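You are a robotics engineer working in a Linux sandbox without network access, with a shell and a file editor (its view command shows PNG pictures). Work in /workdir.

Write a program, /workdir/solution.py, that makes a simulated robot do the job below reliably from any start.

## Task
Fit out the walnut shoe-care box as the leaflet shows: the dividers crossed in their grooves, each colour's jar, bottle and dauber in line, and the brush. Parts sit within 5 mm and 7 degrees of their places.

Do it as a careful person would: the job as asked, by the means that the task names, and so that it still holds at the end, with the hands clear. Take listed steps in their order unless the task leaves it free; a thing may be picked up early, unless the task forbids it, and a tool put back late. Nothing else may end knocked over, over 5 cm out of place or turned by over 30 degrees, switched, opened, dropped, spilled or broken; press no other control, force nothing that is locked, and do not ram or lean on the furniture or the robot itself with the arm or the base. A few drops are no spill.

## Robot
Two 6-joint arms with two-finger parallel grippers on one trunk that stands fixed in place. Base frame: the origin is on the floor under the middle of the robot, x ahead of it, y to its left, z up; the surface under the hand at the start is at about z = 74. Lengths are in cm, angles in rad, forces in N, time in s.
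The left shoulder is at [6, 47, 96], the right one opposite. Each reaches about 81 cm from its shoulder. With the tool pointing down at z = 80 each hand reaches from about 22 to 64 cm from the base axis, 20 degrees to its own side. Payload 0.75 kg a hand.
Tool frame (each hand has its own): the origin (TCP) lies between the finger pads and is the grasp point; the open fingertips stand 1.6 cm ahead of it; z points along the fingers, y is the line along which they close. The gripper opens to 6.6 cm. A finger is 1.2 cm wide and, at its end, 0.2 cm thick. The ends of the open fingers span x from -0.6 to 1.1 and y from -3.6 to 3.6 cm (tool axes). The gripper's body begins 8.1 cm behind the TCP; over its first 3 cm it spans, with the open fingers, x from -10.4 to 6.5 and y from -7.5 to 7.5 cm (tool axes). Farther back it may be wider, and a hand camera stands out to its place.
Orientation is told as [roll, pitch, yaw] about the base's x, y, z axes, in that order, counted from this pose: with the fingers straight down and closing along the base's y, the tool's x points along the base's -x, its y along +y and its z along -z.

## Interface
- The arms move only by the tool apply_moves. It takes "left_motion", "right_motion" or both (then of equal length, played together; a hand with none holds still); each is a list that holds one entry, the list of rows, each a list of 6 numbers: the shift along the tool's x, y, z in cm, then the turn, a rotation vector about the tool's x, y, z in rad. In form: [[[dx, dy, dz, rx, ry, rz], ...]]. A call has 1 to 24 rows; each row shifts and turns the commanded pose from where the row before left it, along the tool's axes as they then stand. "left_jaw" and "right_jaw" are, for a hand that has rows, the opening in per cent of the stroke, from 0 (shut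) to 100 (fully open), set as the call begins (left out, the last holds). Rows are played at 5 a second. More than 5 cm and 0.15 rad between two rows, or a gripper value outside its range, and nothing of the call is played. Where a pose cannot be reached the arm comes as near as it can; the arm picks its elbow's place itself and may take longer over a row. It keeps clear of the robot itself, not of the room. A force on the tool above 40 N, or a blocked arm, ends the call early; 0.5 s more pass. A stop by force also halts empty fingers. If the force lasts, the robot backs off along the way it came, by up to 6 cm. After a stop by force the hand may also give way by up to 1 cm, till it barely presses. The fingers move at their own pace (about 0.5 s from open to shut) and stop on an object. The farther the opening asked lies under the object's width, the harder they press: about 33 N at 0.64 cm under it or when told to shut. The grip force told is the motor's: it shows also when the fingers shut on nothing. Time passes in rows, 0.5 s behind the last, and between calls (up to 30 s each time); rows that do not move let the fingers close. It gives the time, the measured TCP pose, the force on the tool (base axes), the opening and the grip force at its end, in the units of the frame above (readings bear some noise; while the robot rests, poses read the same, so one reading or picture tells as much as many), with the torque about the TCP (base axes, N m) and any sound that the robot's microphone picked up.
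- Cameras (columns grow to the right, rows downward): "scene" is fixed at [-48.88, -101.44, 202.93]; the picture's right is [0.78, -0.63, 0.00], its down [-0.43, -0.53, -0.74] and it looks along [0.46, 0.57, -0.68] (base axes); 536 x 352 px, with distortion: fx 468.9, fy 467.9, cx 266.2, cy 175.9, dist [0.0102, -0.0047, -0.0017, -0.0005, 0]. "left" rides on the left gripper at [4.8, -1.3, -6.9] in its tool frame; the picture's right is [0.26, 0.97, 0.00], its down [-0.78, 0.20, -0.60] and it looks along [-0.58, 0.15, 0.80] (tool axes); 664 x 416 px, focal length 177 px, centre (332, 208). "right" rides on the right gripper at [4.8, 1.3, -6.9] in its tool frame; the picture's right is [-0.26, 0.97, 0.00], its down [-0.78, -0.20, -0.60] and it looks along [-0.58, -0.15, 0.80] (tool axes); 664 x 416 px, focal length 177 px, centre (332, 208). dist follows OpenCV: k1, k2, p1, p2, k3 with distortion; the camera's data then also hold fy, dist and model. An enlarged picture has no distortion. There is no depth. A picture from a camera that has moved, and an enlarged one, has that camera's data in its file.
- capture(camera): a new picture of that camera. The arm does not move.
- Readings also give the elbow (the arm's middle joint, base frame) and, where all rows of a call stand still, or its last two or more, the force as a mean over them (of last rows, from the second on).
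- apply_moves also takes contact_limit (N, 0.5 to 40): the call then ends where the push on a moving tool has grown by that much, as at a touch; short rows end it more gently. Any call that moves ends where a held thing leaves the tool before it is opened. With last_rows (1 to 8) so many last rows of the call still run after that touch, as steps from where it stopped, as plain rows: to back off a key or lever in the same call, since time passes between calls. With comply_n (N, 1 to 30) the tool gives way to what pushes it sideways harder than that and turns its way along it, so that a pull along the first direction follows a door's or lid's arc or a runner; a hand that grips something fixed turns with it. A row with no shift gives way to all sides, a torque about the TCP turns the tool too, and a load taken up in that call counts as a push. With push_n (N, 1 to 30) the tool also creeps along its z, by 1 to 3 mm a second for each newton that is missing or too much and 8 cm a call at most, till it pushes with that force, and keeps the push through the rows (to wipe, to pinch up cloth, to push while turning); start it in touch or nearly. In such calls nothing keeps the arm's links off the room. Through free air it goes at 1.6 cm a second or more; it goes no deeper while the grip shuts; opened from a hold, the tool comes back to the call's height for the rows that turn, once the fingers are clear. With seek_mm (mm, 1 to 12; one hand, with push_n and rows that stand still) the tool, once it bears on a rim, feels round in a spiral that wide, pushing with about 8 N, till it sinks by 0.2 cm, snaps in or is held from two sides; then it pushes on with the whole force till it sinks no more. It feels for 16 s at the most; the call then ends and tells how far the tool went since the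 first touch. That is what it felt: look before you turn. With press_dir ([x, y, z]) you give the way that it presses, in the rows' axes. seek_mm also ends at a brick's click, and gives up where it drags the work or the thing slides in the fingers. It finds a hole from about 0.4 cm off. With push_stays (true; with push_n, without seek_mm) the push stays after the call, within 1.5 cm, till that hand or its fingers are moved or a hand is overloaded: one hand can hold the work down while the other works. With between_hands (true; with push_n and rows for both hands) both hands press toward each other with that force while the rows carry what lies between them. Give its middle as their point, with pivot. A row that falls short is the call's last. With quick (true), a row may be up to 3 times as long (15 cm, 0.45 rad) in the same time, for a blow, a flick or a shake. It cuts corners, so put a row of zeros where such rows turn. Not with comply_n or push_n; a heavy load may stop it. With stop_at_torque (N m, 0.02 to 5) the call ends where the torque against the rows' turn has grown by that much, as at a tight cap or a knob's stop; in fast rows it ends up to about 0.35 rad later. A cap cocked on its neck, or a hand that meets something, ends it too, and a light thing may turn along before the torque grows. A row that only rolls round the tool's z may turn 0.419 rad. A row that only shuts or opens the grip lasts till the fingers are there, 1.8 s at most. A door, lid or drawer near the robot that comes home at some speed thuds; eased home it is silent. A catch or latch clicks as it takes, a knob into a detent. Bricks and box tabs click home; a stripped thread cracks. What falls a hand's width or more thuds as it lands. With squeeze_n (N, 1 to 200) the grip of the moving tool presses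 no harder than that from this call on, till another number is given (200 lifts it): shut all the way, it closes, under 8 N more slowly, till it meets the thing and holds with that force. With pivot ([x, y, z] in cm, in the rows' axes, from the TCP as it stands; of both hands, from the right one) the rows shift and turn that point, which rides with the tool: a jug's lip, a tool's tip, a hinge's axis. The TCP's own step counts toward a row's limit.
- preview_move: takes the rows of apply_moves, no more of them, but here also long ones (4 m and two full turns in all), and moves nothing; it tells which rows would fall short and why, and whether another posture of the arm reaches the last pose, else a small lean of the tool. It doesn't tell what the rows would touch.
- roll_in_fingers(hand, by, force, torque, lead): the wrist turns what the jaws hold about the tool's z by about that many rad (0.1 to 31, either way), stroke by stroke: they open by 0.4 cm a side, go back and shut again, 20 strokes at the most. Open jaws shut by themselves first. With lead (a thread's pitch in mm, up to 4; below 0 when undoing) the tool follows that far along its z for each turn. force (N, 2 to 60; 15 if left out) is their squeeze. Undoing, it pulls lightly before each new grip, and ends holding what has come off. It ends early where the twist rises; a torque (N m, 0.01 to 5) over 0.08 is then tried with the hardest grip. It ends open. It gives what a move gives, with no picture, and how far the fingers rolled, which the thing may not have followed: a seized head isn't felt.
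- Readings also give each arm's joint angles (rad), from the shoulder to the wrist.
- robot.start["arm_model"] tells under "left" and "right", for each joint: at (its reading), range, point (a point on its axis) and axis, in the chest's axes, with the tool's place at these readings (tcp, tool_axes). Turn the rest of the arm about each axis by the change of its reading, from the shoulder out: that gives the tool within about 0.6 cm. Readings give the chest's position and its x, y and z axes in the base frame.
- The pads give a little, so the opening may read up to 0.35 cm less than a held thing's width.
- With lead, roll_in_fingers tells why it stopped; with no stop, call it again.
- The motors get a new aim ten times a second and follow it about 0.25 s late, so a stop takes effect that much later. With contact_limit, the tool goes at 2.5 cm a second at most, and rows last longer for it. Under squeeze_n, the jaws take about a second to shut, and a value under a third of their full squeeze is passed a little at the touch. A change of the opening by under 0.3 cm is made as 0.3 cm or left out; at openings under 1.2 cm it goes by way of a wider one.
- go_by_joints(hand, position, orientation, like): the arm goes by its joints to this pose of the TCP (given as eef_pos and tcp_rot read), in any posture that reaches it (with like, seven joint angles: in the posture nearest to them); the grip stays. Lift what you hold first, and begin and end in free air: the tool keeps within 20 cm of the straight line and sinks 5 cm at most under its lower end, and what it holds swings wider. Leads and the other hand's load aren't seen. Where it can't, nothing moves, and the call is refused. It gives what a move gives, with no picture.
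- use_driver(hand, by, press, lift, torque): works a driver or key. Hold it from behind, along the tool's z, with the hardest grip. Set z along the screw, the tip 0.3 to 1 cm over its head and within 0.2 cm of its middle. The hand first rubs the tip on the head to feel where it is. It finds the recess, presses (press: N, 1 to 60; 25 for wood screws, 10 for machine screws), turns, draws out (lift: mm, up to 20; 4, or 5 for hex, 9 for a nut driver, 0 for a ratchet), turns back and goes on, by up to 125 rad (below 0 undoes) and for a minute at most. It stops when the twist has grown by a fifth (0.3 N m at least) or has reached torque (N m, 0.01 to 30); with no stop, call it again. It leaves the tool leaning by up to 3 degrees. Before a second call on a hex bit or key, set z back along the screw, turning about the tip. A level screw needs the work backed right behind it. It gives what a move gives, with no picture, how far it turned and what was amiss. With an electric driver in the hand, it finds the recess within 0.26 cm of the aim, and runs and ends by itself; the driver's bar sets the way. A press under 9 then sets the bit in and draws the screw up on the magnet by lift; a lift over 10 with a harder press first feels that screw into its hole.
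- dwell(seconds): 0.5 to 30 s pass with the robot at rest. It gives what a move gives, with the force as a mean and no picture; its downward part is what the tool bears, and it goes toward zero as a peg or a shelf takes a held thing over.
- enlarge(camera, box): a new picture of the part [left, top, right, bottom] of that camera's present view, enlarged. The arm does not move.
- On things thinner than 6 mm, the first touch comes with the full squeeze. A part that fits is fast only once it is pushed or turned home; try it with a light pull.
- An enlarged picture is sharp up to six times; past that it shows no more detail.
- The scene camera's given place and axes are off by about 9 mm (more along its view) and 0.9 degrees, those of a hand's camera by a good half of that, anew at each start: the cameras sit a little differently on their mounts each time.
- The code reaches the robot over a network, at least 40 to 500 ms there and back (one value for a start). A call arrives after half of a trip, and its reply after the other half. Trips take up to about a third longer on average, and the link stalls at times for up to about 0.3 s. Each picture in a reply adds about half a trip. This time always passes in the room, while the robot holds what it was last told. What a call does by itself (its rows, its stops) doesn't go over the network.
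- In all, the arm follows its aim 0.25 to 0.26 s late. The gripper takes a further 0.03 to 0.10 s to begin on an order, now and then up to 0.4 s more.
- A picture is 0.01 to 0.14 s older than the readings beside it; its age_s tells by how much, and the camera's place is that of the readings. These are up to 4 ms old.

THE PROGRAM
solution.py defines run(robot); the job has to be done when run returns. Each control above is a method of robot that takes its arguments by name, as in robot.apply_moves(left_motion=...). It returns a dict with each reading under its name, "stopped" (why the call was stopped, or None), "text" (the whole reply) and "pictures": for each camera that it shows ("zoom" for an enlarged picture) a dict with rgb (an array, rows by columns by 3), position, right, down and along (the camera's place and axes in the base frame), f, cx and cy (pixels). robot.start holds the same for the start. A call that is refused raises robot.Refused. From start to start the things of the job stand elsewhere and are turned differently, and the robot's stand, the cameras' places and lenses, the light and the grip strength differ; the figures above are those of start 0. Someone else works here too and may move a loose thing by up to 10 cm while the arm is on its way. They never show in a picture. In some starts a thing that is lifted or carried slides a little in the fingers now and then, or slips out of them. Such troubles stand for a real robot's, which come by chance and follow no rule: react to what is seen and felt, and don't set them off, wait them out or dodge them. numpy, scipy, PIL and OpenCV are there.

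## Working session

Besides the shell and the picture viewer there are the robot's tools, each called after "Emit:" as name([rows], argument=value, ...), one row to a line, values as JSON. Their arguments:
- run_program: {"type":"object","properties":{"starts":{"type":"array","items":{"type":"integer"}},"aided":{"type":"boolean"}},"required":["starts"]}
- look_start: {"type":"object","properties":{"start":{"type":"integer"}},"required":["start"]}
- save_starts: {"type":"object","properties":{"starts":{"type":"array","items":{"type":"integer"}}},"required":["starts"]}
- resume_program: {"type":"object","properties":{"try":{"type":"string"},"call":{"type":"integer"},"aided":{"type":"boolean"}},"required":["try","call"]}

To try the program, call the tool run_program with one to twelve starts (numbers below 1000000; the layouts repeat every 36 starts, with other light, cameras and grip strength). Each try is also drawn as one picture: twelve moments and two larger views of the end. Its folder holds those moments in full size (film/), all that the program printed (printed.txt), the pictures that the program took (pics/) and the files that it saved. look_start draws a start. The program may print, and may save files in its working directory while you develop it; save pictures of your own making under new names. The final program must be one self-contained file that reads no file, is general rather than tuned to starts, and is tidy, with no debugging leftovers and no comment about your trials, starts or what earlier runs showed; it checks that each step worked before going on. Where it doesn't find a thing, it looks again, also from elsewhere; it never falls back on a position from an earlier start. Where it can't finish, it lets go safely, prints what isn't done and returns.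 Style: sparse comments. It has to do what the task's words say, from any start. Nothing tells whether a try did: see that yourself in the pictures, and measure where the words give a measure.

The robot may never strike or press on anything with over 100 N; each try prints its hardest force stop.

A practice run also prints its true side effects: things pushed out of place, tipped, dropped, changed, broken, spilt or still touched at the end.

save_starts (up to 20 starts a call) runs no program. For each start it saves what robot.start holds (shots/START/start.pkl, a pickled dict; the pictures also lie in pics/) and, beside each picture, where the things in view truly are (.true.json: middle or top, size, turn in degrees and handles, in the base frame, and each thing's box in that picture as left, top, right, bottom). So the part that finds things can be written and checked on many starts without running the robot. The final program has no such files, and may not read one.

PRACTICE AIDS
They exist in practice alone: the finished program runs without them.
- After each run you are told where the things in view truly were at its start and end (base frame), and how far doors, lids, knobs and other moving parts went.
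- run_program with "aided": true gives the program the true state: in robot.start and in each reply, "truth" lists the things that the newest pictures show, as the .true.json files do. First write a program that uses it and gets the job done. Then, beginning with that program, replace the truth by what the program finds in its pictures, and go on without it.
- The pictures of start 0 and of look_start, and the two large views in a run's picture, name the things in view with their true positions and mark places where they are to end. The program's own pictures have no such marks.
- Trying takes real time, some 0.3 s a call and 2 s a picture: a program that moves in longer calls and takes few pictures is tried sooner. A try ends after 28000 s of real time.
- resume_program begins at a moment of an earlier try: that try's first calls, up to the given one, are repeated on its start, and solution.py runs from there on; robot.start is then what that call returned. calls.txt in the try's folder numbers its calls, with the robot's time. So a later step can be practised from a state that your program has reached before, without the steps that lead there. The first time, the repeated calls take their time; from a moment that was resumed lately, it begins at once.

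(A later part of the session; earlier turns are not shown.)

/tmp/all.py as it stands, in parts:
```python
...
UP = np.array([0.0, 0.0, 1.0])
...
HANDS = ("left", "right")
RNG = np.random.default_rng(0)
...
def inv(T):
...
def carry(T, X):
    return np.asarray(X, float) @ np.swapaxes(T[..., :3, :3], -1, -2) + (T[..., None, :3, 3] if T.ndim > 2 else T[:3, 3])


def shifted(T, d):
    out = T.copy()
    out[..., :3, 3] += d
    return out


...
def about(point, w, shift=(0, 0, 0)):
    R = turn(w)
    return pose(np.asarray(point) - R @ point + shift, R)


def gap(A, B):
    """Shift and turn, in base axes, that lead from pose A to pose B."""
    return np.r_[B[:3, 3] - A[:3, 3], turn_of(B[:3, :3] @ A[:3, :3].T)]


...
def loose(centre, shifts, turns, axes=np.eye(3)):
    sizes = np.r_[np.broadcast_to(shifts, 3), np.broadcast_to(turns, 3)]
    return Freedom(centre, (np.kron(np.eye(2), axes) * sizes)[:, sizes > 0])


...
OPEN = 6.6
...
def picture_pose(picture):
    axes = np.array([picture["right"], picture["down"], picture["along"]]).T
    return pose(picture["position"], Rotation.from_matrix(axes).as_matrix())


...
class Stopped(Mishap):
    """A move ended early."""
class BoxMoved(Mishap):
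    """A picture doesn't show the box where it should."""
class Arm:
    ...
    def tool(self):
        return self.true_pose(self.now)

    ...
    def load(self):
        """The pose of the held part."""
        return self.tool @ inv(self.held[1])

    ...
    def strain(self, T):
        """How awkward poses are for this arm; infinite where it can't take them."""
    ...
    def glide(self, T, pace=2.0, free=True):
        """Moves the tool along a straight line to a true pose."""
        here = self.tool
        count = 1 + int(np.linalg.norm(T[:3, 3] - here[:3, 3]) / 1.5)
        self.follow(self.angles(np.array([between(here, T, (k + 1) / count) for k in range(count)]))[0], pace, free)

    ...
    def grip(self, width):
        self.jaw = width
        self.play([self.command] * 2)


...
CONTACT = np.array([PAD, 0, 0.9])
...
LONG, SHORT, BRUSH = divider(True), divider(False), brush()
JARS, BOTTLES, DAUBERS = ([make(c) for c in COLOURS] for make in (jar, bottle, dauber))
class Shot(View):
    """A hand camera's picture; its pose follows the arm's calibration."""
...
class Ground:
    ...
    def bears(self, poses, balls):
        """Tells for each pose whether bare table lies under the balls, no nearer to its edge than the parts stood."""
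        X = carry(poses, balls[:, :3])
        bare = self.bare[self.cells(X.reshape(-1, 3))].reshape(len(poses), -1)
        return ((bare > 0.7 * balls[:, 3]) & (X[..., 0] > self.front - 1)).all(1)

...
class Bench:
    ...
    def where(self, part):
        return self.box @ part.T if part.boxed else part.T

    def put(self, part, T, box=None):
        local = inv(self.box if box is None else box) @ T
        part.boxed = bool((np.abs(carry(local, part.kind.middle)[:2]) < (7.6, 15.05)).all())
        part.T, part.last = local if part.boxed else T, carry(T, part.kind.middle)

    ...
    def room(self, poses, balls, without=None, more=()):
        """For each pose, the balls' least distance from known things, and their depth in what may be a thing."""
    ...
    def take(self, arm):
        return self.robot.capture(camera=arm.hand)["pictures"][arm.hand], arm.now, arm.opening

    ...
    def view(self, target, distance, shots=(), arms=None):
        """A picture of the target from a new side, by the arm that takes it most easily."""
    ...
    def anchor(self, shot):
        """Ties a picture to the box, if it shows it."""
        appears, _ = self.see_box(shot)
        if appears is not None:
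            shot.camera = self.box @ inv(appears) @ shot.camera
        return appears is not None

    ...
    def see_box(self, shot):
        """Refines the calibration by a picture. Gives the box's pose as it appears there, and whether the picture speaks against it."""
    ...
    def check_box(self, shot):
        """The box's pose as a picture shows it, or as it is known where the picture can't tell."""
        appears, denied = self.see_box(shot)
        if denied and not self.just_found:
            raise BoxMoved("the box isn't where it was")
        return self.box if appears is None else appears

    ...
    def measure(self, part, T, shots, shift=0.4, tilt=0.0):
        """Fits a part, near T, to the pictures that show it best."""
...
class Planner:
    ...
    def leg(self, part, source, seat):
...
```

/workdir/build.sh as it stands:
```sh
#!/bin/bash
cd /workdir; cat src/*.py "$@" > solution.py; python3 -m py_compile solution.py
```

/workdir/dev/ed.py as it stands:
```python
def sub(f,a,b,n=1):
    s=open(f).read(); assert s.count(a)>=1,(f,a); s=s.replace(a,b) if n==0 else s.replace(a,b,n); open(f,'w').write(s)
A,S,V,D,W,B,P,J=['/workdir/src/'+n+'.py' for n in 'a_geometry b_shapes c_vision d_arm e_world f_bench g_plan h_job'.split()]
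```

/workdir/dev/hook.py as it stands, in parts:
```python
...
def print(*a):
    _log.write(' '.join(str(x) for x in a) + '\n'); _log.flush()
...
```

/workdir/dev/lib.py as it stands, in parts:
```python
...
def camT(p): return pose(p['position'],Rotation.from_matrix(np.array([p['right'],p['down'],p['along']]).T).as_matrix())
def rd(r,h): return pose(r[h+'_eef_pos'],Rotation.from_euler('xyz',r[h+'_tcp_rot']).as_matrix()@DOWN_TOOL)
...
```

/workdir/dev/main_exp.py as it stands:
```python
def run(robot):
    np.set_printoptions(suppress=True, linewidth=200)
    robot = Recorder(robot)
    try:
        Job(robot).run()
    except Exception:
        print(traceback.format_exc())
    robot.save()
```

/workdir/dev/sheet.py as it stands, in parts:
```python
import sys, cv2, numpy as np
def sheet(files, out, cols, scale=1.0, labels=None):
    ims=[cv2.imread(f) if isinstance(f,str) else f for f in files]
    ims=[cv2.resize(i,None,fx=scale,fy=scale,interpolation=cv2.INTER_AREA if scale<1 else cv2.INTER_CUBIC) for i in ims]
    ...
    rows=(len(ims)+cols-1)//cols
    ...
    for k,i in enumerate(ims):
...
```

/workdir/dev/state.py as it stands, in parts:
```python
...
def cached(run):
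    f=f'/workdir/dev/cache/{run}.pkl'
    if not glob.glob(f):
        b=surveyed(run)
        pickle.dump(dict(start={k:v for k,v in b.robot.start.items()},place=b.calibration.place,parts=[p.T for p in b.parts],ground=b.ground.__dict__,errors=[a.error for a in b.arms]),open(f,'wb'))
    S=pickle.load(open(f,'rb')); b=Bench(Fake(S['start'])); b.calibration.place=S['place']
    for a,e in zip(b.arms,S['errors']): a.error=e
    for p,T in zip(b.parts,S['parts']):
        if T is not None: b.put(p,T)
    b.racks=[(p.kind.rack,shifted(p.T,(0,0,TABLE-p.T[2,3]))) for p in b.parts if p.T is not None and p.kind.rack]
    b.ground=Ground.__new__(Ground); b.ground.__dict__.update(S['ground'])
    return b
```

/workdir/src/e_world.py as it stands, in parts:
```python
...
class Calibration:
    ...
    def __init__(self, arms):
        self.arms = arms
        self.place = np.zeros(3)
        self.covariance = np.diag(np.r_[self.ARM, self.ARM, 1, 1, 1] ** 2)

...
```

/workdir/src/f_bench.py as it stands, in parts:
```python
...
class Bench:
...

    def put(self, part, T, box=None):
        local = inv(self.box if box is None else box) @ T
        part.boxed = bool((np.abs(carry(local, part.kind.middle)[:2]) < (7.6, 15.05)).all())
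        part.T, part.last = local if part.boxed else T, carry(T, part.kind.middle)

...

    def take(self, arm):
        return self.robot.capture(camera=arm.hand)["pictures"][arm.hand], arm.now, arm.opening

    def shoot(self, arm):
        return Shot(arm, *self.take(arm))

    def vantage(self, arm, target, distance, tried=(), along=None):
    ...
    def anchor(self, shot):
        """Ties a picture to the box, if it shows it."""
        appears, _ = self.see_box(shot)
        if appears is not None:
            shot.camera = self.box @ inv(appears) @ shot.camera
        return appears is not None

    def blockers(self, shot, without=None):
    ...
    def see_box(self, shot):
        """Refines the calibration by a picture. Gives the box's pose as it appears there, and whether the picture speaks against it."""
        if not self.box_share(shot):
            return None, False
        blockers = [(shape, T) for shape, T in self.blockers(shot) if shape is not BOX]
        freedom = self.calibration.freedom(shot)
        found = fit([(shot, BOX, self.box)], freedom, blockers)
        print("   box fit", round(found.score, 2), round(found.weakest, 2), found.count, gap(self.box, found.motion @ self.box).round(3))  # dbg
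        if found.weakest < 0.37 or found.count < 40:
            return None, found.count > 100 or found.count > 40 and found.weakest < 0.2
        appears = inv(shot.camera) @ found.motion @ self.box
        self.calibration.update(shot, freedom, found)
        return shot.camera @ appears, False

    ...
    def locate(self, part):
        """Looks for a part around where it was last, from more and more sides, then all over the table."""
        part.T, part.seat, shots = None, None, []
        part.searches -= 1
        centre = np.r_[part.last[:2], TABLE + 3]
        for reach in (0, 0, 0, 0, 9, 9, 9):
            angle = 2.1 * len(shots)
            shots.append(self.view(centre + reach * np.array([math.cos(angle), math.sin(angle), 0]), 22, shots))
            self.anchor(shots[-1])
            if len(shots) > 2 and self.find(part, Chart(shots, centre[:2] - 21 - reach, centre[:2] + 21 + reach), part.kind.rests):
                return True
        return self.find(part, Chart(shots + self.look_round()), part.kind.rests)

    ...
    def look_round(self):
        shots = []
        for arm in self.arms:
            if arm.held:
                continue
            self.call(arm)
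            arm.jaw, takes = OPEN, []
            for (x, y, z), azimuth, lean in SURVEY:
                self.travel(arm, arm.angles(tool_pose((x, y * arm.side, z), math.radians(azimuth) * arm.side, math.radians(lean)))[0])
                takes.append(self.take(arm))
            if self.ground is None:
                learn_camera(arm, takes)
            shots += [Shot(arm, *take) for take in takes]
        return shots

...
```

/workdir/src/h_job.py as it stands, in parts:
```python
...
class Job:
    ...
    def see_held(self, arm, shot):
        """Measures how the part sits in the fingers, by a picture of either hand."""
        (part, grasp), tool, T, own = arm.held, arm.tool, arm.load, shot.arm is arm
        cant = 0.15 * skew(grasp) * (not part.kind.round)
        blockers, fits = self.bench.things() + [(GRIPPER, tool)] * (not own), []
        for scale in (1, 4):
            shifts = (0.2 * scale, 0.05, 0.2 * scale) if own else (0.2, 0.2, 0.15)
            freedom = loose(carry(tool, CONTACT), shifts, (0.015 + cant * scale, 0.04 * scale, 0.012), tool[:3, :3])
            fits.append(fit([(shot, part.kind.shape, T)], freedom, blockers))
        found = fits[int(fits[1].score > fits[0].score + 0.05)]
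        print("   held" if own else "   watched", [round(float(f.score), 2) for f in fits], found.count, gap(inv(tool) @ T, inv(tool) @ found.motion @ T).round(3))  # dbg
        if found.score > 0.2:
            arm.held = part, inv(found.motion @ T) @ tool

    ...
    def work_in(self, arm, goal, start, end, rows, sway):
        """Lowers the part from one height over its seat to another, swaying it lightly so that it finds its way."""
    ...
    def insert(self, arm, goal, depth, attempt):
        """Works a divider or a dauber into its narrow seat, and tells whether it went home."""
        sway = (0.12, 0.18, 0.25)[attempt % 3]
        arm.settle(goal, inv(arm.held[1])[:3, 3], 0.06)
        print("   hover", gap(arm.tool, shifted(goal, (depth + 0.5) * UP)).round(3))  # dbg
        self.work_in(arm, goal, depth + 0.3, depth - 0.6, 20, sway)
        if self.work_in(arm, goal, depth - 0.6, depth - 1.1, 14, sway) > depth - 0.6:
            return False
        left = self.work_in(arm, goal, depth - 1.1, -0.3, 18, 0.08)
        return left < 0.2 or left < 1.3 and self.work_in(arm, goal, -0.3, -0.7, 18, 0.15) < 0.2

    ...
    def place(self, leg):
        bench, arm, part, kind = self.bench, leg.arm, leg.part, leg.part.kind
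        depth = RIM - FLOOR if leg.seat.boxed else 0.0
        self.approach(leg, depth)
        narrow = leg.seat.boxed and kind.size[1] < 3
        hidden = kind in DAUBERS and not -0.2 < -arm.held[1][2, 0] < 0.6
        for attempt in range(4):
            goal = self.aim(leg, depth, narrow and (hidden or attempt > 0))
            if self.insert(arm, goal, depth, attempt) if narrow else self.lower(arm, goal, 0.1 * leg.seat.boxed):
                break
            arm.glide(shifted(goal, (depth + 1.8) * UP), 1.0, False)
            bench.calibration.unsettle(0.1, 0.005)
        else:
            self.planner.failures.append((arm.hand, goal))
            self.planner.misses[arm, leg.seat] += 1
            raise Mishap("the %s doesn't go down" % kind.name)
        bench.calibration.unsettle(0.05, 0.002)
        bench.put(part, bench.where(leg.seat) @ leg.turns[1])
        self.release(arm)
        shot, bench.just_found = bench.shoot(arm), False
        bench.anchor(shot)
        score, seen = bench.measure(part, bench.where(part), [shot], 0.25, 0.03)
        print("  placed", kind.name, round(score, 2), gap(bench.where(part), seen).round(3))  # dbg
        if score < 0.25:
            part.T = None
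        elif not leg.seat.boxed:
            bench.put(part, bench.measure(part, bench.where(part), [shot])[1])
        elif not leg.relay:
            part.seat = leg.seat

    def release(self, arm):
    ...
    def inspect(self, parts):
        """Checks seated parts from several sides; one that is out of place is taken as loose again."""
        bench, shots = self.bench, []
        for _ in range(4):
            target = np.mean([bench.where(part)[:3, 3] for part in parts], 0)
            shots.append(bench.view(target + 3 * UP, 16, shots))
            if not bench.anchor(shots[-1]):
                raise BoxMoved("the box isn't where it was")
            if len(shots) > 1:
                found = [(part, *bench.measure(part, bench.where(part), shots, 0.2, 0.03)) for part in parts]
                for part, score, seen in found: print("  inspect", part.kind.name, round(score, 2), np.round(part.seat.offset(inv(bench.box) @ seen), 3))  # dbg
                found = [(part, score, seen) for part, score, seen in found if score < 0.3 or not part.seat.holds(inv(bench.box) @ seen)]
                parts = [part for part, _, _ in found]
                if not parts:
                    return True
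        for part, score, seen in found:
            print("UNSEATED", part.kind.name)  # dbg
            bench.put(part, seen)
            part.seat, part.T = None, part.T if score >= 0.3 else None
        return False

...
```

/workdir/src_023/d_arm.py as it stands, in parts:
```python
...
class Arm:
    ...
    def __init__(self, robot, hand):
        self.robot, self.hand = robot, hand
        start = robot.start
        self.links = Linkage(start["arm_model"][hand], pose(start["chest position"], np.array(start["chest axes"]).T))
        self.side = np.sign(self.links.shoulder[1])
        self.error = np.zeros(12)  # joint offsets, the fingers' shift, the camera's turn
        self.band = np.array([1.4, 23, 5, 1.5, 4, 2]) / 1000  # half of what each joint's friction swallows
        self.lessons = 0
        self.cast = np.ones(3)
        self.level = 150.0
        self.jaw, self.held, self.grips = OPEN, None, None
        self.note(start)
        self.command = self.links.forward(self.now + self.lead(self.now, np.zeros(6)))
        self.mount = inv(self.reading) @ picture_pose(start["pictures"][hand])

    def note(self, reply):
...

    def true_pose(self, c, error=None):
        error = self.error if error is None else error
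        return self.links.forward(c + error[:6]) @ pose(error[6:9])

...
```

```bash
cd /workdir/dev && cat > t38.py <<'EOF'
from lib import *
D=[]
for run in ('024_start28','024_start29','024_start15'):
    R=pickle.load(open(f'/workdir/runs/{run}/rec.pkl','rb')); s=R['start']
    M={h:inv(rd(s,h))@camT(s['pictures'][h]) for h in HANDS}; last={}; prev=None
    for i,(n,k,r) in enumerate(R['calls']):
        if n=='apply_moves':
            h=HANDS['right_motion' in k]; last[h]=rd(r,h); prev=k
        if n=='capture':
            h=k['camera']; p=r['pictures'][h]; d=gap(last[h],camT(p)@inv(M[h])); D.append(np.r_[i+1,d])
    print(p['position'],p['right'],list(r.keys()),list(p.keys()))
D=np.array(D); e=np.linalg.norm(D[:,1:4],axis=1)
print(np.percentile(e,[10,50,75,90,95,99]),np.percentile(np.linalg.norm(D[:,4:],axis=1),[10,50,90,99])); print(D[np.argsort(-e)[:14]])
EOF
python3 t38.py
```

```text
[ 44.71 -12.36  99.62] [-0.702 -0.699 -0.138] ['stopped', 'text', 'time', 'left_eef_pos', 'left_tcp_rot', 'left_ft_force', 'left_torque', 'left_opening', 'left_grasp_force', 'left_joint angles', 'left_elbow', 'right_eef_pos', 'right_tcp_rot', 'right_ft_force', 'right_torque', 'right_opening', 'right_grasp_force', 'right_joint angles', 'right_elbow', "right joints allow a turn about the tool's z of", 'chest position', 'chest axes', 'truth', 'pictures'] ['position', 'right', 'down', 'along', 'f', 'cx', 'cy', 'age_s', 'rgb']
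[32.42  6.06 95.6 ] [0.502 0.659 0.56 ] ['stopped', 'text', 'time', 'left_eef_pos', 'left_tcp_rot', 'left_ft_force', 'left_torque', 'left_opening', 'left_grasp_force', 'left_joint angles', 'left_elbow', 'right_eef_pos', 'right_tcp_rot', 'right_ft_force', 'right_torque', 'right_opening', 'right_grasp_force', 'right_joint angles', 'right_elbow', "right joints allow a turn about the tool's z of", 'chest position', 'chest axes', 'truth', 'pictures'] ['position', 'right', 'down', 'along', 'f', 'cx', 'cy', 'age_s', 'rgb']
[ 56.95 -24.25  91.44] [-0.811 -0.386 -0.44 ] ['stopped', 'text', 'time', 'left_eef_pos', 'left_tcp_rot', 'left_ft_force', 'left_torque', 'left_opening', 'left_grasp_force', 'left_joint angles', 'left_elbow', 'right_eef_pos', 'right_tcp_rot', 'right_ft_force', 'right_torque', 'right_opening', 'right_grasp_force', 'right_joint angles', 'right_elbow', "right joints allow a turn about the tool's z of", 'chest position', 'chest axes', 'truth', 'pictures'] ['position', 'right', 'down', 'along', 'f', 'cx', 'cy', 'age_s', 'rgb']
[0.025 0.056 0.115 0.173 0.208 0.335] [0.001 0.002 0.003 0.005]
[[384.     -0.06    0.159   0.36    0.005  -0.002   0.001]
 [360.      0.128  -0.106   0.329   0.002  -0.005   0.   ]
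 [392.     -0.043   0.143  -0.311   0.004   0.006   0.   ]
 [402.      0.144  -0.092   0.295   0.003  -0.003  -0.001]
 [447.     -0.092   0.05   -0.289   0.004   0.006  -0.003]
 [434.     -0.083  -0.078  -0.282  -0.002   0.002   0.001]
 [464.     -0.032   0.135  -0.235   0.005   0.      0.001]
 [498.      0.104   0.012  -0.245  -0.002  -0.001  -0.002]
 [146.     -0.252  -0.056  -0.054  -0.003   0.002  -0.001]
 [419.      0.082  -0.073   0.22    0.002  -0.003  -0.001]
 [135.     -0.23   -0.066  -0.033  -0.002   0.002   0.   ]
 [ 30.     -0.225  -0.022   0.045  -0.002   0.003   0.   ]
 [495.     -0.227   0.01    0.014  -0.001   0.002   0.   ]
 [112.     -0.216  -0.049   0.004  -0.002   0.003   0.001]]
```

```bash
cd /workdir && python3 - <<'EOF'
import sys; sys.path.insert(0,'dev')
from ed import *
sub(D,'''        self.mount = inv(self.reading) @ picture_pose(start["pictures"][hand])
''','''        self.mount = self.given_mount = inv(self.reading) @ picture_pose(start["pictures"][hand])
''')
sub(D,'''    def true_pose(self, c, error=None):''','''    def capture(self):
        """A picture, with the angles and the opening. The arm creeps on after a move, so its pose is read anew."""
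        picture = self.robot.capture(camera=self.hand)["pictures"][self.hand]
        self.reading = picture_pose(picture) @ inv(self.given_mount)
        return picture, self.now, self.opening

    def true_pose(self, c, error=None):''')
sub(B,'''    def take(self, arm):
        return self.robot.capture(camera=arm.hand)["pictures"][arm.hand], arm.now, arm.opening

    def shoot(self, arm):
        return Shot(arm, *self.take(arm))
''','''    def shoot(self, arm):
        return Shot(arm, *arm.capture())
''')
sub(B,"takes.append(self.take(arm))","takes.append(arm.capture())")
sub(J,'''            shifts = (0.2 * scale, 0.05, 0.2 * scale) if own else (0.2, 0.2, 0.15)
            freedom = loose(carry(tool, CONTACT), shifts, (0.015 + cant * scale, 0.04 * scale, 0.012), tool[:3, :3])
''','''            shifts, turns = (0.2 * scale, 0.05, 0.2 * scale), (0.015 + cant * scale, 0.04 * scale, 0.012)
            if not own:
                shifts, turns = (0.12, 0, 0.12), (0, 0.04 * scale, 0)
            freedom = loose(carry(tool, CONTACT), shifts, turns, tool[:3, :3])
''')
sub(J,'''        self.work_in(arm, goal, depth + 0.3, depth - 0.6, 20, sway)
        if self.work_in(arm, goal, depth - 0.6, depth - 1.1, 14, sway) > depth - 0.6:
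            return False
''','''        if (self.work_in(arm, goal, depth + 0.3, depth - 0.6, 20, sway) > depth - 0.2
                or self.work_in(arm, goal, depth - 0.6, depth - 1.1, 14, sway) > depth - 0.6):
            return False
''')
EOF
grep -n "self.robot\|bench.robot" src/*.py; grep -B8 -A14 'MISHAP the box' runs/024_start{7,10}/log.txt | cut -c1-150 | sed 's/runs.024_//;s/.log.txt//'; python3 dev/pics.py 024_start7 82 83 s=1.3
```

```text
src/d_arm.py:82:        self.robot, self.hand = robot, hand
src/d_arm.py:104:        picture = self.robot.capture(camera=self.hand)["pictures"][self.hand]
src/d_arm.py:179:            self.note(self.robot.apply_moves(**orders, **options))
src/f_bench.py:22:        self.robot = robot
start7-   [call 436 picture 85]
start7-   box fit 0.79 0.71 80 [ 0.082  0.044  0.037  0.001 -0.001 -0.001]
start7-  pick brush right score 0.67 off [-0.04 -0.06 -0.02  0.    0.   -0.  ] lean 0 cost 1.3  
start7-   down [ 0.026 -0.005  0.114 -0.002 -0.003  0.001]
start7-   opening 3.92 [ 0.016  0.006  0.144 -0.003 -0.001  0.001]
start7-   [call 444 picture 86]
start7-   held [0.59, 0.6] 90 [ 0.003 -0.014 -0.087  0.     0.003  0.006]
start7-   box fit 0.51 0.37 167 [-0.026  0.024  0.042  0.001  0.    -0.   ]
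start7:MISHAP the box isn't where it was opening 3.92 [ 47.6 -14.5  85.4]
start7-   [call 449 picture 87]
start7-   [call 451 picture 88]
start7-   [call 454 picture 89]
start7-   box fit 0.56 0.47 577 [ 0.02  -0.018 -0.055  0.001  0.006 -0.001]
start7-   box fit 0.64 0.63 525 [-0.054  0.05  -0.038  0.002  0.002 -0.   ]
start7-   box fit 0.52 0.36 436 [-0.137 -0.072 -0.022  0.002  0.002 -0.001]
start7-   [call 457 picture 90]
start7-   held [0.6, 0.59] 90 [ 0.004  0.005 -0.005 -0.001  0.002 -0.002]
start7-   box fit 0.52 0.37 164 [-0.124 -0.049 -0.002 -0.001  0.002 -0.001]
start7-   down [-0.123 -0.012 -0.011  0.005  0.002 -0.   ]
start7-   [call 465 picture 91]
start7-   box fit 0.57 0.56 344 [-0.044  0.033  0.018  0.001 -0.001  0.001]
start7-  placed brush 0.82 [ 0.033 -0.087  0.037 -0.009  0.015  0.   ]
start7-   [call 467 picture 92]
--
start10-   [call 478 picture 89]
start10-   box fit 0.66 0.67 160 [ 0.028  0.04  -0.04   0.     0.    -0.001]
start10-  pick brush right score 0.72 off [-0.03  0.1  -0.03  0.    0.    0.  ] lean 0 cost 1.3  
start10-   down [ 0.058 -0.026  0.074 -0.003 -0.004  0.   ]
start10-   opening 3.9 [-0.012  0.005  0.105  0.002 -0.002  0.   ]
start10-   [call 486 picture 90]
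start10-   held [0.65, 0.66] 74 [ 0.065  0.008 -0.063  0.003  0.001 -0.001]
start10-   box fit 0.48 0.35 165 [-0.016  0.034 -0.006  0.001  0.    -0.   ]
start10:MISHAP the box isn't where it was opening 3.9 [ 49.6 -23.1  85.1]
start10-   [call 491 picture 91]
start10-   [call 493 picture 92]
start10-   [call 495 picture 93]
start10-   box fit 0.54 0.46 516 [ 0.039 -0.022 -0.137  0.007  0.001 -0.002]
start10-   box fit 0.57 0.5 438 [-0.058  0.047 -0.117  0.007 -0.003  0.002]
start10-   box fit 0.49 0.39 418 [-0.122  0.125 -0.155  0.008  0.    -0.002]
start10-   [call 498 picture 94]
start10-   held [0.56, 0.55] 88 [ 0.207 -0.017  0.148  0.003  0.053  0.004]
start10-   box fit 0.49 0.39 162 [-0.086  0.06  -0.009  0.001  0.002 -0.003]
start10-   down [-0.054 -0.041 -0.001 -0.002  0.002  0.002]
start10-   [call 504 picture 95]
start10-   box fit 0.53 0.53 348 [-0.081  0.048  0.013  0.001  0.001  0.   ]
start10-  placed brush 0.77 [-0.033 -0.033  0.034 -0.013  0.012 -0.004]
start10-   [call 506 picture 96]
```

```bash
cd /workdir && python3 - <<'EOF'
import numpy as np
o=np.load('/tmp/boxfits.npy'); o=o[o[:,2]>=100]
for a,r in ((0.37,0),(0.33,0),(0.3,0),(0.3,0.6),(0.28,0.62),(0.33,0.6)):
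    print(a,r,[int(((o[:,0]==k)&(o[:,4]>a)&(o[:,4]>r*o[:,3])).sum()) for k in (0,1,2)],[int((o[:,0]==k).sum()) for k in (0,1,2)])
m=o[(o[:,0]>0)&(o[:,4]>0.3)]; np.set_printoptions(suppress=True,precision=2); print(m)
EOF
cat runs/024_*/log.txt | grep 'box fit' | awk '$4<0.42 && $5>40 {print $3,$4,$5}' | sort | tr '\n' ';'
```

```text
0.37 0 [383, 5, 0] [388, 377, 372]
0.33 0 [383, 11, 1] [388, 377, 372]
0.3 0 [383, 19, 1] [388, 377, 372]
0.3 0.6 [383, 18, 1] [388, 377, 372]
0.28 0.62 [383, 19, 1] [388, 377, 372]
0.33 0.6 [383, 11, 1] [388, 377, 372]
[[  2.     0.13 172.     0.35   0.34  38.     7.52]
 [  1.     0.4  151.     0.5    0.3   81.     5.33]
 [  1.     0.47 264.     0.42   0.33  85.     5.65]
 [  1.     0.53 275.     0.44   0.33  86.     5.73]
 [  1.     1.   642.     0.39   0.3   91.     4.91]
 [  1.     0.4  246.     0.67   0.66  22.     5.44]
 [  1.     0.53 318.     0.44   0.32  41.     6.64]
 [  1.     0.2  165.     0.33   0.36  43.     6.47]
 [  1.     0.8  665.     0.4    0.33  23.     6.33]
 [  1.     0.47 374.     0.57   0.32  40.     5.6 ]
 [  1.     0.8  432.     0.38   0.35  44.     7.26]
 [  1.     0.6  349.     0.31   0.3   62.     6.09]
 [  1.     0.33 184.     0.41   0.32  67.     7.05]
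 [  1.     0.47 295.     0.4    0.36  28.     5.96]
 [  1.     0.8  474.     0.51   0.39  42.     6.39]
 [  1.     0.27 222.     0.51   0.37  71.     6.56]
 [  1.     0.27 214.     0.52   0.37  72.     6.41]
 [  1.     0.07 127.     0.34   0.38  75.     6.35]
 [  1.     0.4  223.     0.43   0.38  76.     6.16]
 [  1.     0.33 177.     0.46   0.35  90.     5.73]]
0.41 0.33 288;0.42 0.4 49;0.44 0.33 109;0.45 0.38 113;0.46 0.37 99;0.48 0.35 165;0.49 0.12 318;0.49 0.39 162;0.49 0.39 418;0.51 0.37 167;0.51 0.39 178;0.51 0.41 225;0.52 0.36 436;0.52 0.37 164;0.52 0.41 326;0.53 0.41 330;0.54 0.4 163;
```

```bash
cd /workdir && python3 - <<'EOF'
import sys; sys.path.insert(0,'dev')
from ed import *
sub(B,"return None, found.count > 100 or found.count > 40 and found.weakest < 0.2","return None, found.count > 40 and found.weakest < (0.33 if found.count > 100 else 0.2)")
sub(B,'''        """Ties a picture to the box, if it shows it."""
        appears, _ = self.see_box(shot)
        if appears is not None:
            shot.camera = self.box @ inv(appears) @ shot.camera
        return appears is not None
''','''        """Ties a picture to the box, if it shows it."""
        appears = self.check_box(shot)
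        shot.camera = self.box @ inv(appears) @ shot.camera
        return shot
''')
sub(B,'''            shots.append(self.view(centre + reach * np.array([math.cos(angle), math.sin(angle), 0]), 22, shots))
            self.anchor(shots[-1])
''','''            shots.append(self.anchor(self.view(centre + reach * np.array([math.cos(angle), math.sin(angle), 0]), 22, shots)))
''')
sub(B,'''        self.robot = robot
        self.arms''','''        self.arms''')
sub(J,'''        self.release(arm)
        shot, bench.just_found = bench.shoot(arm), False
        bench.anchor(shot)
        score, seen = bench.measure(part, bench.where(part), [shot], 0.25, 0.03)
        print("  placed", kind.name, round(score, 2), gap(bench.where(part), seen).round(3))  # dbg
        if score < 0.25:
            part.T = None
        elif not leg.seat.boxed:
            bench.put(part, bench.measure(part, bench.where(part), [shot])[1])
        elif not leg.relay:
            part.seat = leg.seat
''','''        part.seat = None if leg.relay else leg.seat
        self.release(arm)
        shot, bench.just_found = bench.anchor(bench.shoot(arm)), False
        score, seen = bench.measure(part, bench.where(part), [shot], 0.25, 0.03)
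        print("  placed", kind.name, round(score, 2), gap(bench.where(part), seen).round(3))  # dbg
        if score < 0.25:
            part.T = part.seat = None
        elif not leg.seat.boxed:
            bench.put(part, bench.measure(part, bench.where(part), [shot])[1])
''')
sub(J,'''            shots.append(bench.view(target + 3 * UP, 16, shots))
            if not bench.anchor(shots[-1]):
                raise BoxMoved("the box isn't where it was")
''','''            shots.append(bench.anchor(bench.view(target + 3 * UP, 16, shots)))
''')
sub(B,"def put(self, part, T, box=None):\n        local = inv(self.box if box is None else box) @ T","def put(self, part, T):\n        local = inv(self.box) @ T")
sub('/workdir/dev/state.py',"start={k:v for k,v in b.robot.start.items()}","start=b.arms[0].robot.start")
EOF
grep -n "bench.put\|self.put" src/*.py; sed -n 1,40p dev/hook.py | head -5
```

```text
src/f_bench.py:231:            self.put(part, T)
src/h_job.py:39:        bench.put(part, seen)
src/h_job.py:184:        bench.put(part, bench.where(leg.seat) @ leg.turns[1])
src/h_job.py:193:            bench.put(part, bench.measure(part, bench.where(part), [shot])[1])
src/h_job.py:217:            bench.put(part, seen)


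# ---- development hook
import pickle, sys, time, traceback
_log = open('log.txt', 'w')
```

```bash
cd /workdir && cat > dev/drop.py <<'EOF'


# ---- practice only: lets go of a part so that it lands lying
import os, re
_number = int(re.findall(r'start(\d+)', os.getcwd())[-1]) if re.findall(r'start(\d+)', os.getcwd()) else -1
_todo = list(SCENES.get(_number, []))
print('cwd', os.getcwd(), _todo)
_plain_pick = Job.pick
def _pick(self, leg):
    _plain_pick(self, leg)
    name = leg.part.kind.name
    for word in _todo:
        if word in name:
            _todo.remove(word)
            arm, kind, bench = leg.arm, leg.part.kind, self.bench
            here = arm.load; best = None
            for _ in range(400):
                a, r = RNG.uniform(0, 6.28), RNG.uniform(0, 9) if kind not in DAUBERS else RNG.uniform(1.2, 3)
                axis = here[:3, 0] * RNG.choice([-1, 1]) if not kind.round else np.array([np.cos(a * 7), np.sin(a * 7), 0])
                T = about(carry(here, kind.middle), axis * (0.25 if kind in DAUBERS else 1.0 if kind in JARS + [BRUSH] else 0.6), (r * np.cos(a), r * np.sin(a), 0)) @ arm.tool
                cost = arm.strain(T) + 0.1 * r - 2 * min(bench.room(shifted(T, -3 * UP)[None], arm.balls)[0][0], 2) + 9 * (not bench.ground.bears((T @ inv(arm.held[1]))[None], kind.balls)[0] and kind not in DAUBERS)
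                if best is None or cost < best[0]: best = cost, T
            arm.glide(best[1], 1.0, False)
            print('DROP', name, carry(arm.load, kind.middle).round(1))
            arm.grip(OPEN)
    if arm_dropped(leg): raise Stopped('dropped')
def arm_dropped(leg): return leg.arm.jaw == OPEN
Job.pick = _pick
EOF
cat > dev/scenes.py <<'EOF'

SCENES = {30: ['long'], 31: ['short'], 32: ['bottle'], 33: ['jar'], 35: ['dauber'], 0: ['brush'], 1: ['short', 'dauber'], 2: ['bottle', 'dauber']}
EOF
./build.sh dev/hook.py dev/scenes.py dev/drop.py dev/main_exp.py
```

```text
(no output)
```

Emit:
run_program(starts=[30,31], aided=true)

```text
start 30: the program ran to its end; ended at 309 s after 118 calls; force stops 0; side effects: none; picture: runs/025_start30/film.png
truly, at the start (base frame, cm): walnut shoe-care box middle [41.9, -12.5, 76.2], turned -89.0 degrees; long divider middle [26.4, -14.8, 76.5], turned -91.0 degrees; short divider middle [36.3, -32.9, 76.5], turned -26.0 degrees; short divider middle [34.5, -36.7, 76.5], turned -26.0 degrees; short divider middle [32.6, -40.4, 76.5], turned -26.0 degrees; black polish jar middle [47.2, 11.1, 76.6], turned -132.0 degrees; black tint bottle middle [55.2, -2.4, 78.2], turned -87.0 degrees; black dauber middle [60.9, -39.2, 79.8], turned -65.0 degrees; brown polish jar middle [24.6, 3.4, 76.6], turned -22.0 degrees; brown tint bottle middle [55.4, 13.5, 78.2], turned -40.0 degrees; brown dauber middle [53.3, -42.8, 79.8], turned -65.0 degrees; red polish jar middle [55.3, 5.4, 76.6], turned -50.0 degrees; red tint bottle middle [28.9, 14.3, 78.2], turned 179.0 degrees; red dauber middle [49.5, -44.6, 79.8], turned -65.0 degrees; blue polish jar middle [36.8, 10.0, 76.6], turned -67.0 degrees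; blue tint bottle middle [60.7, -16.5, 78.2], turned 81.0 degrees
truly, at the end (base frame, cm): walnut shoe-care box middle [41.9, -12.5, 76.2], turned -89.0 degrees; long divider middle [30.7, -15.6, 74.3], turned -94.0 degrees; short divider middle [36.3, -32.9, 76.5], turned -26.0 degrees; short divider middle [34.5, -36.7, 76.5], turned -26.0 degrees; short divider middle [32.6, -40.4, 76.5], turned -26.0 degrees; black polish jar middle [47.2, 11.1, 76.6], turned -132.0 degrees; black tint bottle middle [55.2, -2.4, 78.2], turned -87.0 degrees; black dauber middle [60.9, -39.2, 79.8], turned -65.0 degrees; brown polish jar middle [24.6, 3.4, 76.6], turned -22.0 degrees; brown tint bottle middle [55.4, 13.5, 78.2], turned -40.0 degrees; brown dauber middle [53.3, -42.8, 79.8], turned -65.0 degrees; red polish jar middle [55.3, 5.4, 76.6], turned -50.0 degrees; red tint bottle middle [28.9, 14.3, 78.2], turned 179.0 degrees; red dauber middle [49.5, -44.6, 79.8], turned -65.0 degrees; blue polish jar middle [36.8, 10.0, 76.6], turned -67.0 degrees; blue dauber middle [57.1, -41.0, 79.8], turned -65.0 degrees

start 31: the program ran to its end; ended at 987 s after 501 calls; force stops 0; side effects: none; picture: runs/025_start31/film.png
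truly, at the start (base frame, cm): walnut shoe-care box middle [40.8, -1.5, 76.2], turned -93.0 degrees; long divider middle [26.6, -5.7, 76.5], turned -81.0 degrees; short divider middle [28.4, -25.1, 76.5], turned -3.0 degrees; short divider middle [28.2, -29.3, 76.5], turned -3.0 degrees; short divider middle [28.0, -33.5, 76.5], turned -3.0 degrees; black polish jar middle [44.3, 20.7, 76.6], turned 91.0 degrees; black tint bottle middle [36.4, 26.3, 78.2], turned -44.0 degrees; black dauber middle [54.1, -35.0, 79.8], turned -85.0 degrees; brown polish jar middle [28.2, 15.1, 76.6], turned 100.0 degrees; brown tint bottle middle [62.0, 25.0, 78.2], turned 84.0 degrees; brown dauber middle [45.8, -35.8, 79.8], turned -85.0 degrees; red polish jar middle [56.5, 3.3, 76.6], turned -46.0 degrees; red tint bottle middle [26.1, 27.3, 78.2], turned 55.0 degrees; red dauber middle [41.6, -36.2, 79.8], turned -85.0 degrees; blue polish jar middle [58.2, 36.5, 76.6], turned -52.0 degrees; blue tint bottle middle [47.9, 28.7, 78.2], turned -105.0 degrees
truly, at the end (base frame, cm): walnut shoe-care box middle [40.9, -1.6, 76.2], turned -93.0 degrees; long divider middle [39.9, 1.2, 76.7], turned -93.0 degrees; short divider middle [40.2, 7.0, 76.7], turned -3.0 degrees; short divider middle [39.6, -4.6, 76.7], turned 177.0 degrees; short divider middle [39.9, 1.2, 76.7], turned 177.0 degrees; black polish jar middle [37.5, 10.0, 77.6], turned 73.0 degrees; black tint bottle middle [43.3, 9.7, 79.2], turned -62.0 degrees; black dauber middle [47.7, 9.6, 80.2], turned -148.0 degrees; brown polish jar middle [37.1, 4.1, 77.6], turned 112.0 degrees; brown tint bottle middle [43.1, 3.9, 79.2], turned 50.0 degrees; brown dauber middle [47.4, 3.8, 80.2], turned 62.0 degrees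; red polish jar middle [37.0, -1.7, 77.6], turned -19.0 degrees; red tint bottle middle [42.7, -2.0, 79.2], turned -54.0 degrees; red dauber middle [47.0, -2.0, 80.2], turned 17.0 degrees; blue polish jar middle [36.8, -7.6, 77.6], turned -131.0 degrees; blue tint bottle middle [42.4, -7.8, 79.2], turned 116.0 degrees
```

```bash
cd /workdir && head -1 runs/025_*/log.txt; python3 dev/judge.py '025_*'
```

```text
==> runs/025_start30/log.txt <==
cwd /workdir/runs/025_start30 ['long']

==> runs/025_start31/log.txt <==
cwd /workdir/runs/025_start31 ['short']
== 025_start30 | Not in place: long divider, short divider, short divider, short divider, black jar, brown jar, red j
    60 MISHAP dropped opening 6.57 [ 28.9 -13.   82.3]
    67 find long divider 28 1.96 0.81 [ 29.69 -16.11  74.31   0.     1.     0.09]
    74 find long divider 28 1.97 0.8 [ 29.7  -16.11  74.38  -0.    -1.     0.  ]
    81 find long divider 28 1.96 0.8 [ 29.7  -16.11  74.39  -0.    -1.     0.  ]
    88 find long divider 28 1.97 0.81 [ 29.71 -16.11  74.38  -0.    -1.    -0.  ]
    95 find long divider 28 1.91 0.78 [ 29.71 -16.12  74.38  -0.    -1.    -0.  ]
    worst [(36.45, 'brown dauber', 0), (40.41, 'black dauber', 0)] max tilt 90 13
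== 025_start31 | The box is fitted out.
    97 MISHAP dropped opening 6.6 [ 28.5 -23.3  82.3]
    104 find short divider 28 2.1 0.79 [ 29.86 -19.99  74.37  -0.02   1.     0.01]
    worst [(0.2, 'red polish jar', 0), (0.34, 'blue polish jar', 0)] max tilt 0 13
```

```bash
cd /workdir && sed -n 90,140p runs/025_start31/log.txt | grep -v 'box fit' | cut -c1-150; python3 dev/pics.py 025_start30 22 23 24 25 s=1.2 h=330 x0=40 x1=620 t=long
```

```text
  inspect long divider 0.68 [0.082 0.004]
   [call 98 picture 30]
  pick short divider right score 0.53 off [ 0.07 -0.02  0.06  0.    0.   -0.  ] lean 0 cost 0.5  
   down [-0.034  0.06  -0.06  -0.001  0.    -0.   ]
   opening 0.47 [-0.002  0.079 -0.032  0.001 -0.002  0.001]
DROP short divider [ 31.3 -22.2  80.7]
MISHAP dropped opening 6.6 [ 28.5 -23.3  82.3]
   [call 113 picture 31]
   [call 116 picture 32]
   [call 120 picture 33]
   find short divider 28 2.1 0.79 [ 29.86 -19.99  74.37  -0.02   1.     0.01]
   [call 123 picture 34]
  pick short divider right score 0.58 off [-0.13 -0.36 -0.01  0.    0.   -0.01] lean 0 cost 0.6  
   down [-0.024 -0.027 -0.101 -0.003  0.001  0.004]
   opening 0.47 [-0.004 -0.008 -0.07  -0.003  0.001 -0.003]
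   [call 132 picture 35]
   held [0.79, 0.8] 88 [-0.052  0.027 -0.012 -0.006 -0.009  0.005]
   hover [ 0.023  0.055 -0.592  0.002  0.004 -0.003]
   work 3.7 2.8 left 2.44 [ 0.113  0.112 -2.444  0.003 -0.001  0.   ]
   work 2.8 2.3 left 2.02 [ 0.102  0.199 -2.025  0.005 -0.003  0.001]
   work 2.3 -0.3 left -0.03 [ 0.016  0.193  0.03   0.002 -0.    -0.005]
   [call 143 picture 36]
  placed short divider 0.65 [ 0.143 -0.014  0.151 -0.001 -0.009 -0.   ]
   [call 145 picture 37]
  pick short divider right score 0.62 off [-0.25 -0.24  0.    0.    0.   -0.  ] lean 8 cost 1.0  
   down [-0.04  -0.051 -0.01  -0.002 -0.001  0.002]
   opening 0.47 [-0.141 -0.055  0.002 -0.002  0.002 -0.002]
   [call 155 picture 38]
   held [0.74, 0.74] 51 [-0.019  0.014  0.008 -0.004  0.022 -0.001]
   hover [-0.036  0.007 -0.02  -0.003 -0.003 -0.002]
   work 3.7 2.8 left 2.76 [ 0.125  0.038 -2.757  0.002  0.003 -0.004]
   work 2.8 2.3 left 2.27 [ 0.142  0.035 -2.27   0.004  0.001 -0.006]
   work 2.3 -0.3 left 0.06 [ 0.022  0.051 -0.058  0.     0.004 -0.006]
   [call 164 picture 39]
  placed short divider 0.64 [-0.09  -0.003  0.151  0.001  0.01  -0.004]
   [call 168 picture 40]
  pick short divider right score 0.82 off [-0.02 -0.04 -0.11  0.    0.01  0.  ] lean 10 cost 14.0  spare
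   down [-0.052 -0.01  -0.02  -0.002 -0.002  0.   ]
   opening 3.29 [ 0.013  0.183  0.03   0.006 -0.004  0.006]
   [call 176 picture 41]
22 [('long divider', [30.7, -15.6, 74.3], -94.0, 90)]
23 [('long divider', [30.7, -15.6, 74.3], -94.0, 90)]
24 [('long divider', [30.7, -15.6, 74.3], -94.0, 90)]
25 [('long divider', [30.7, -15.6, 74.3], -94.0, 90)]
```

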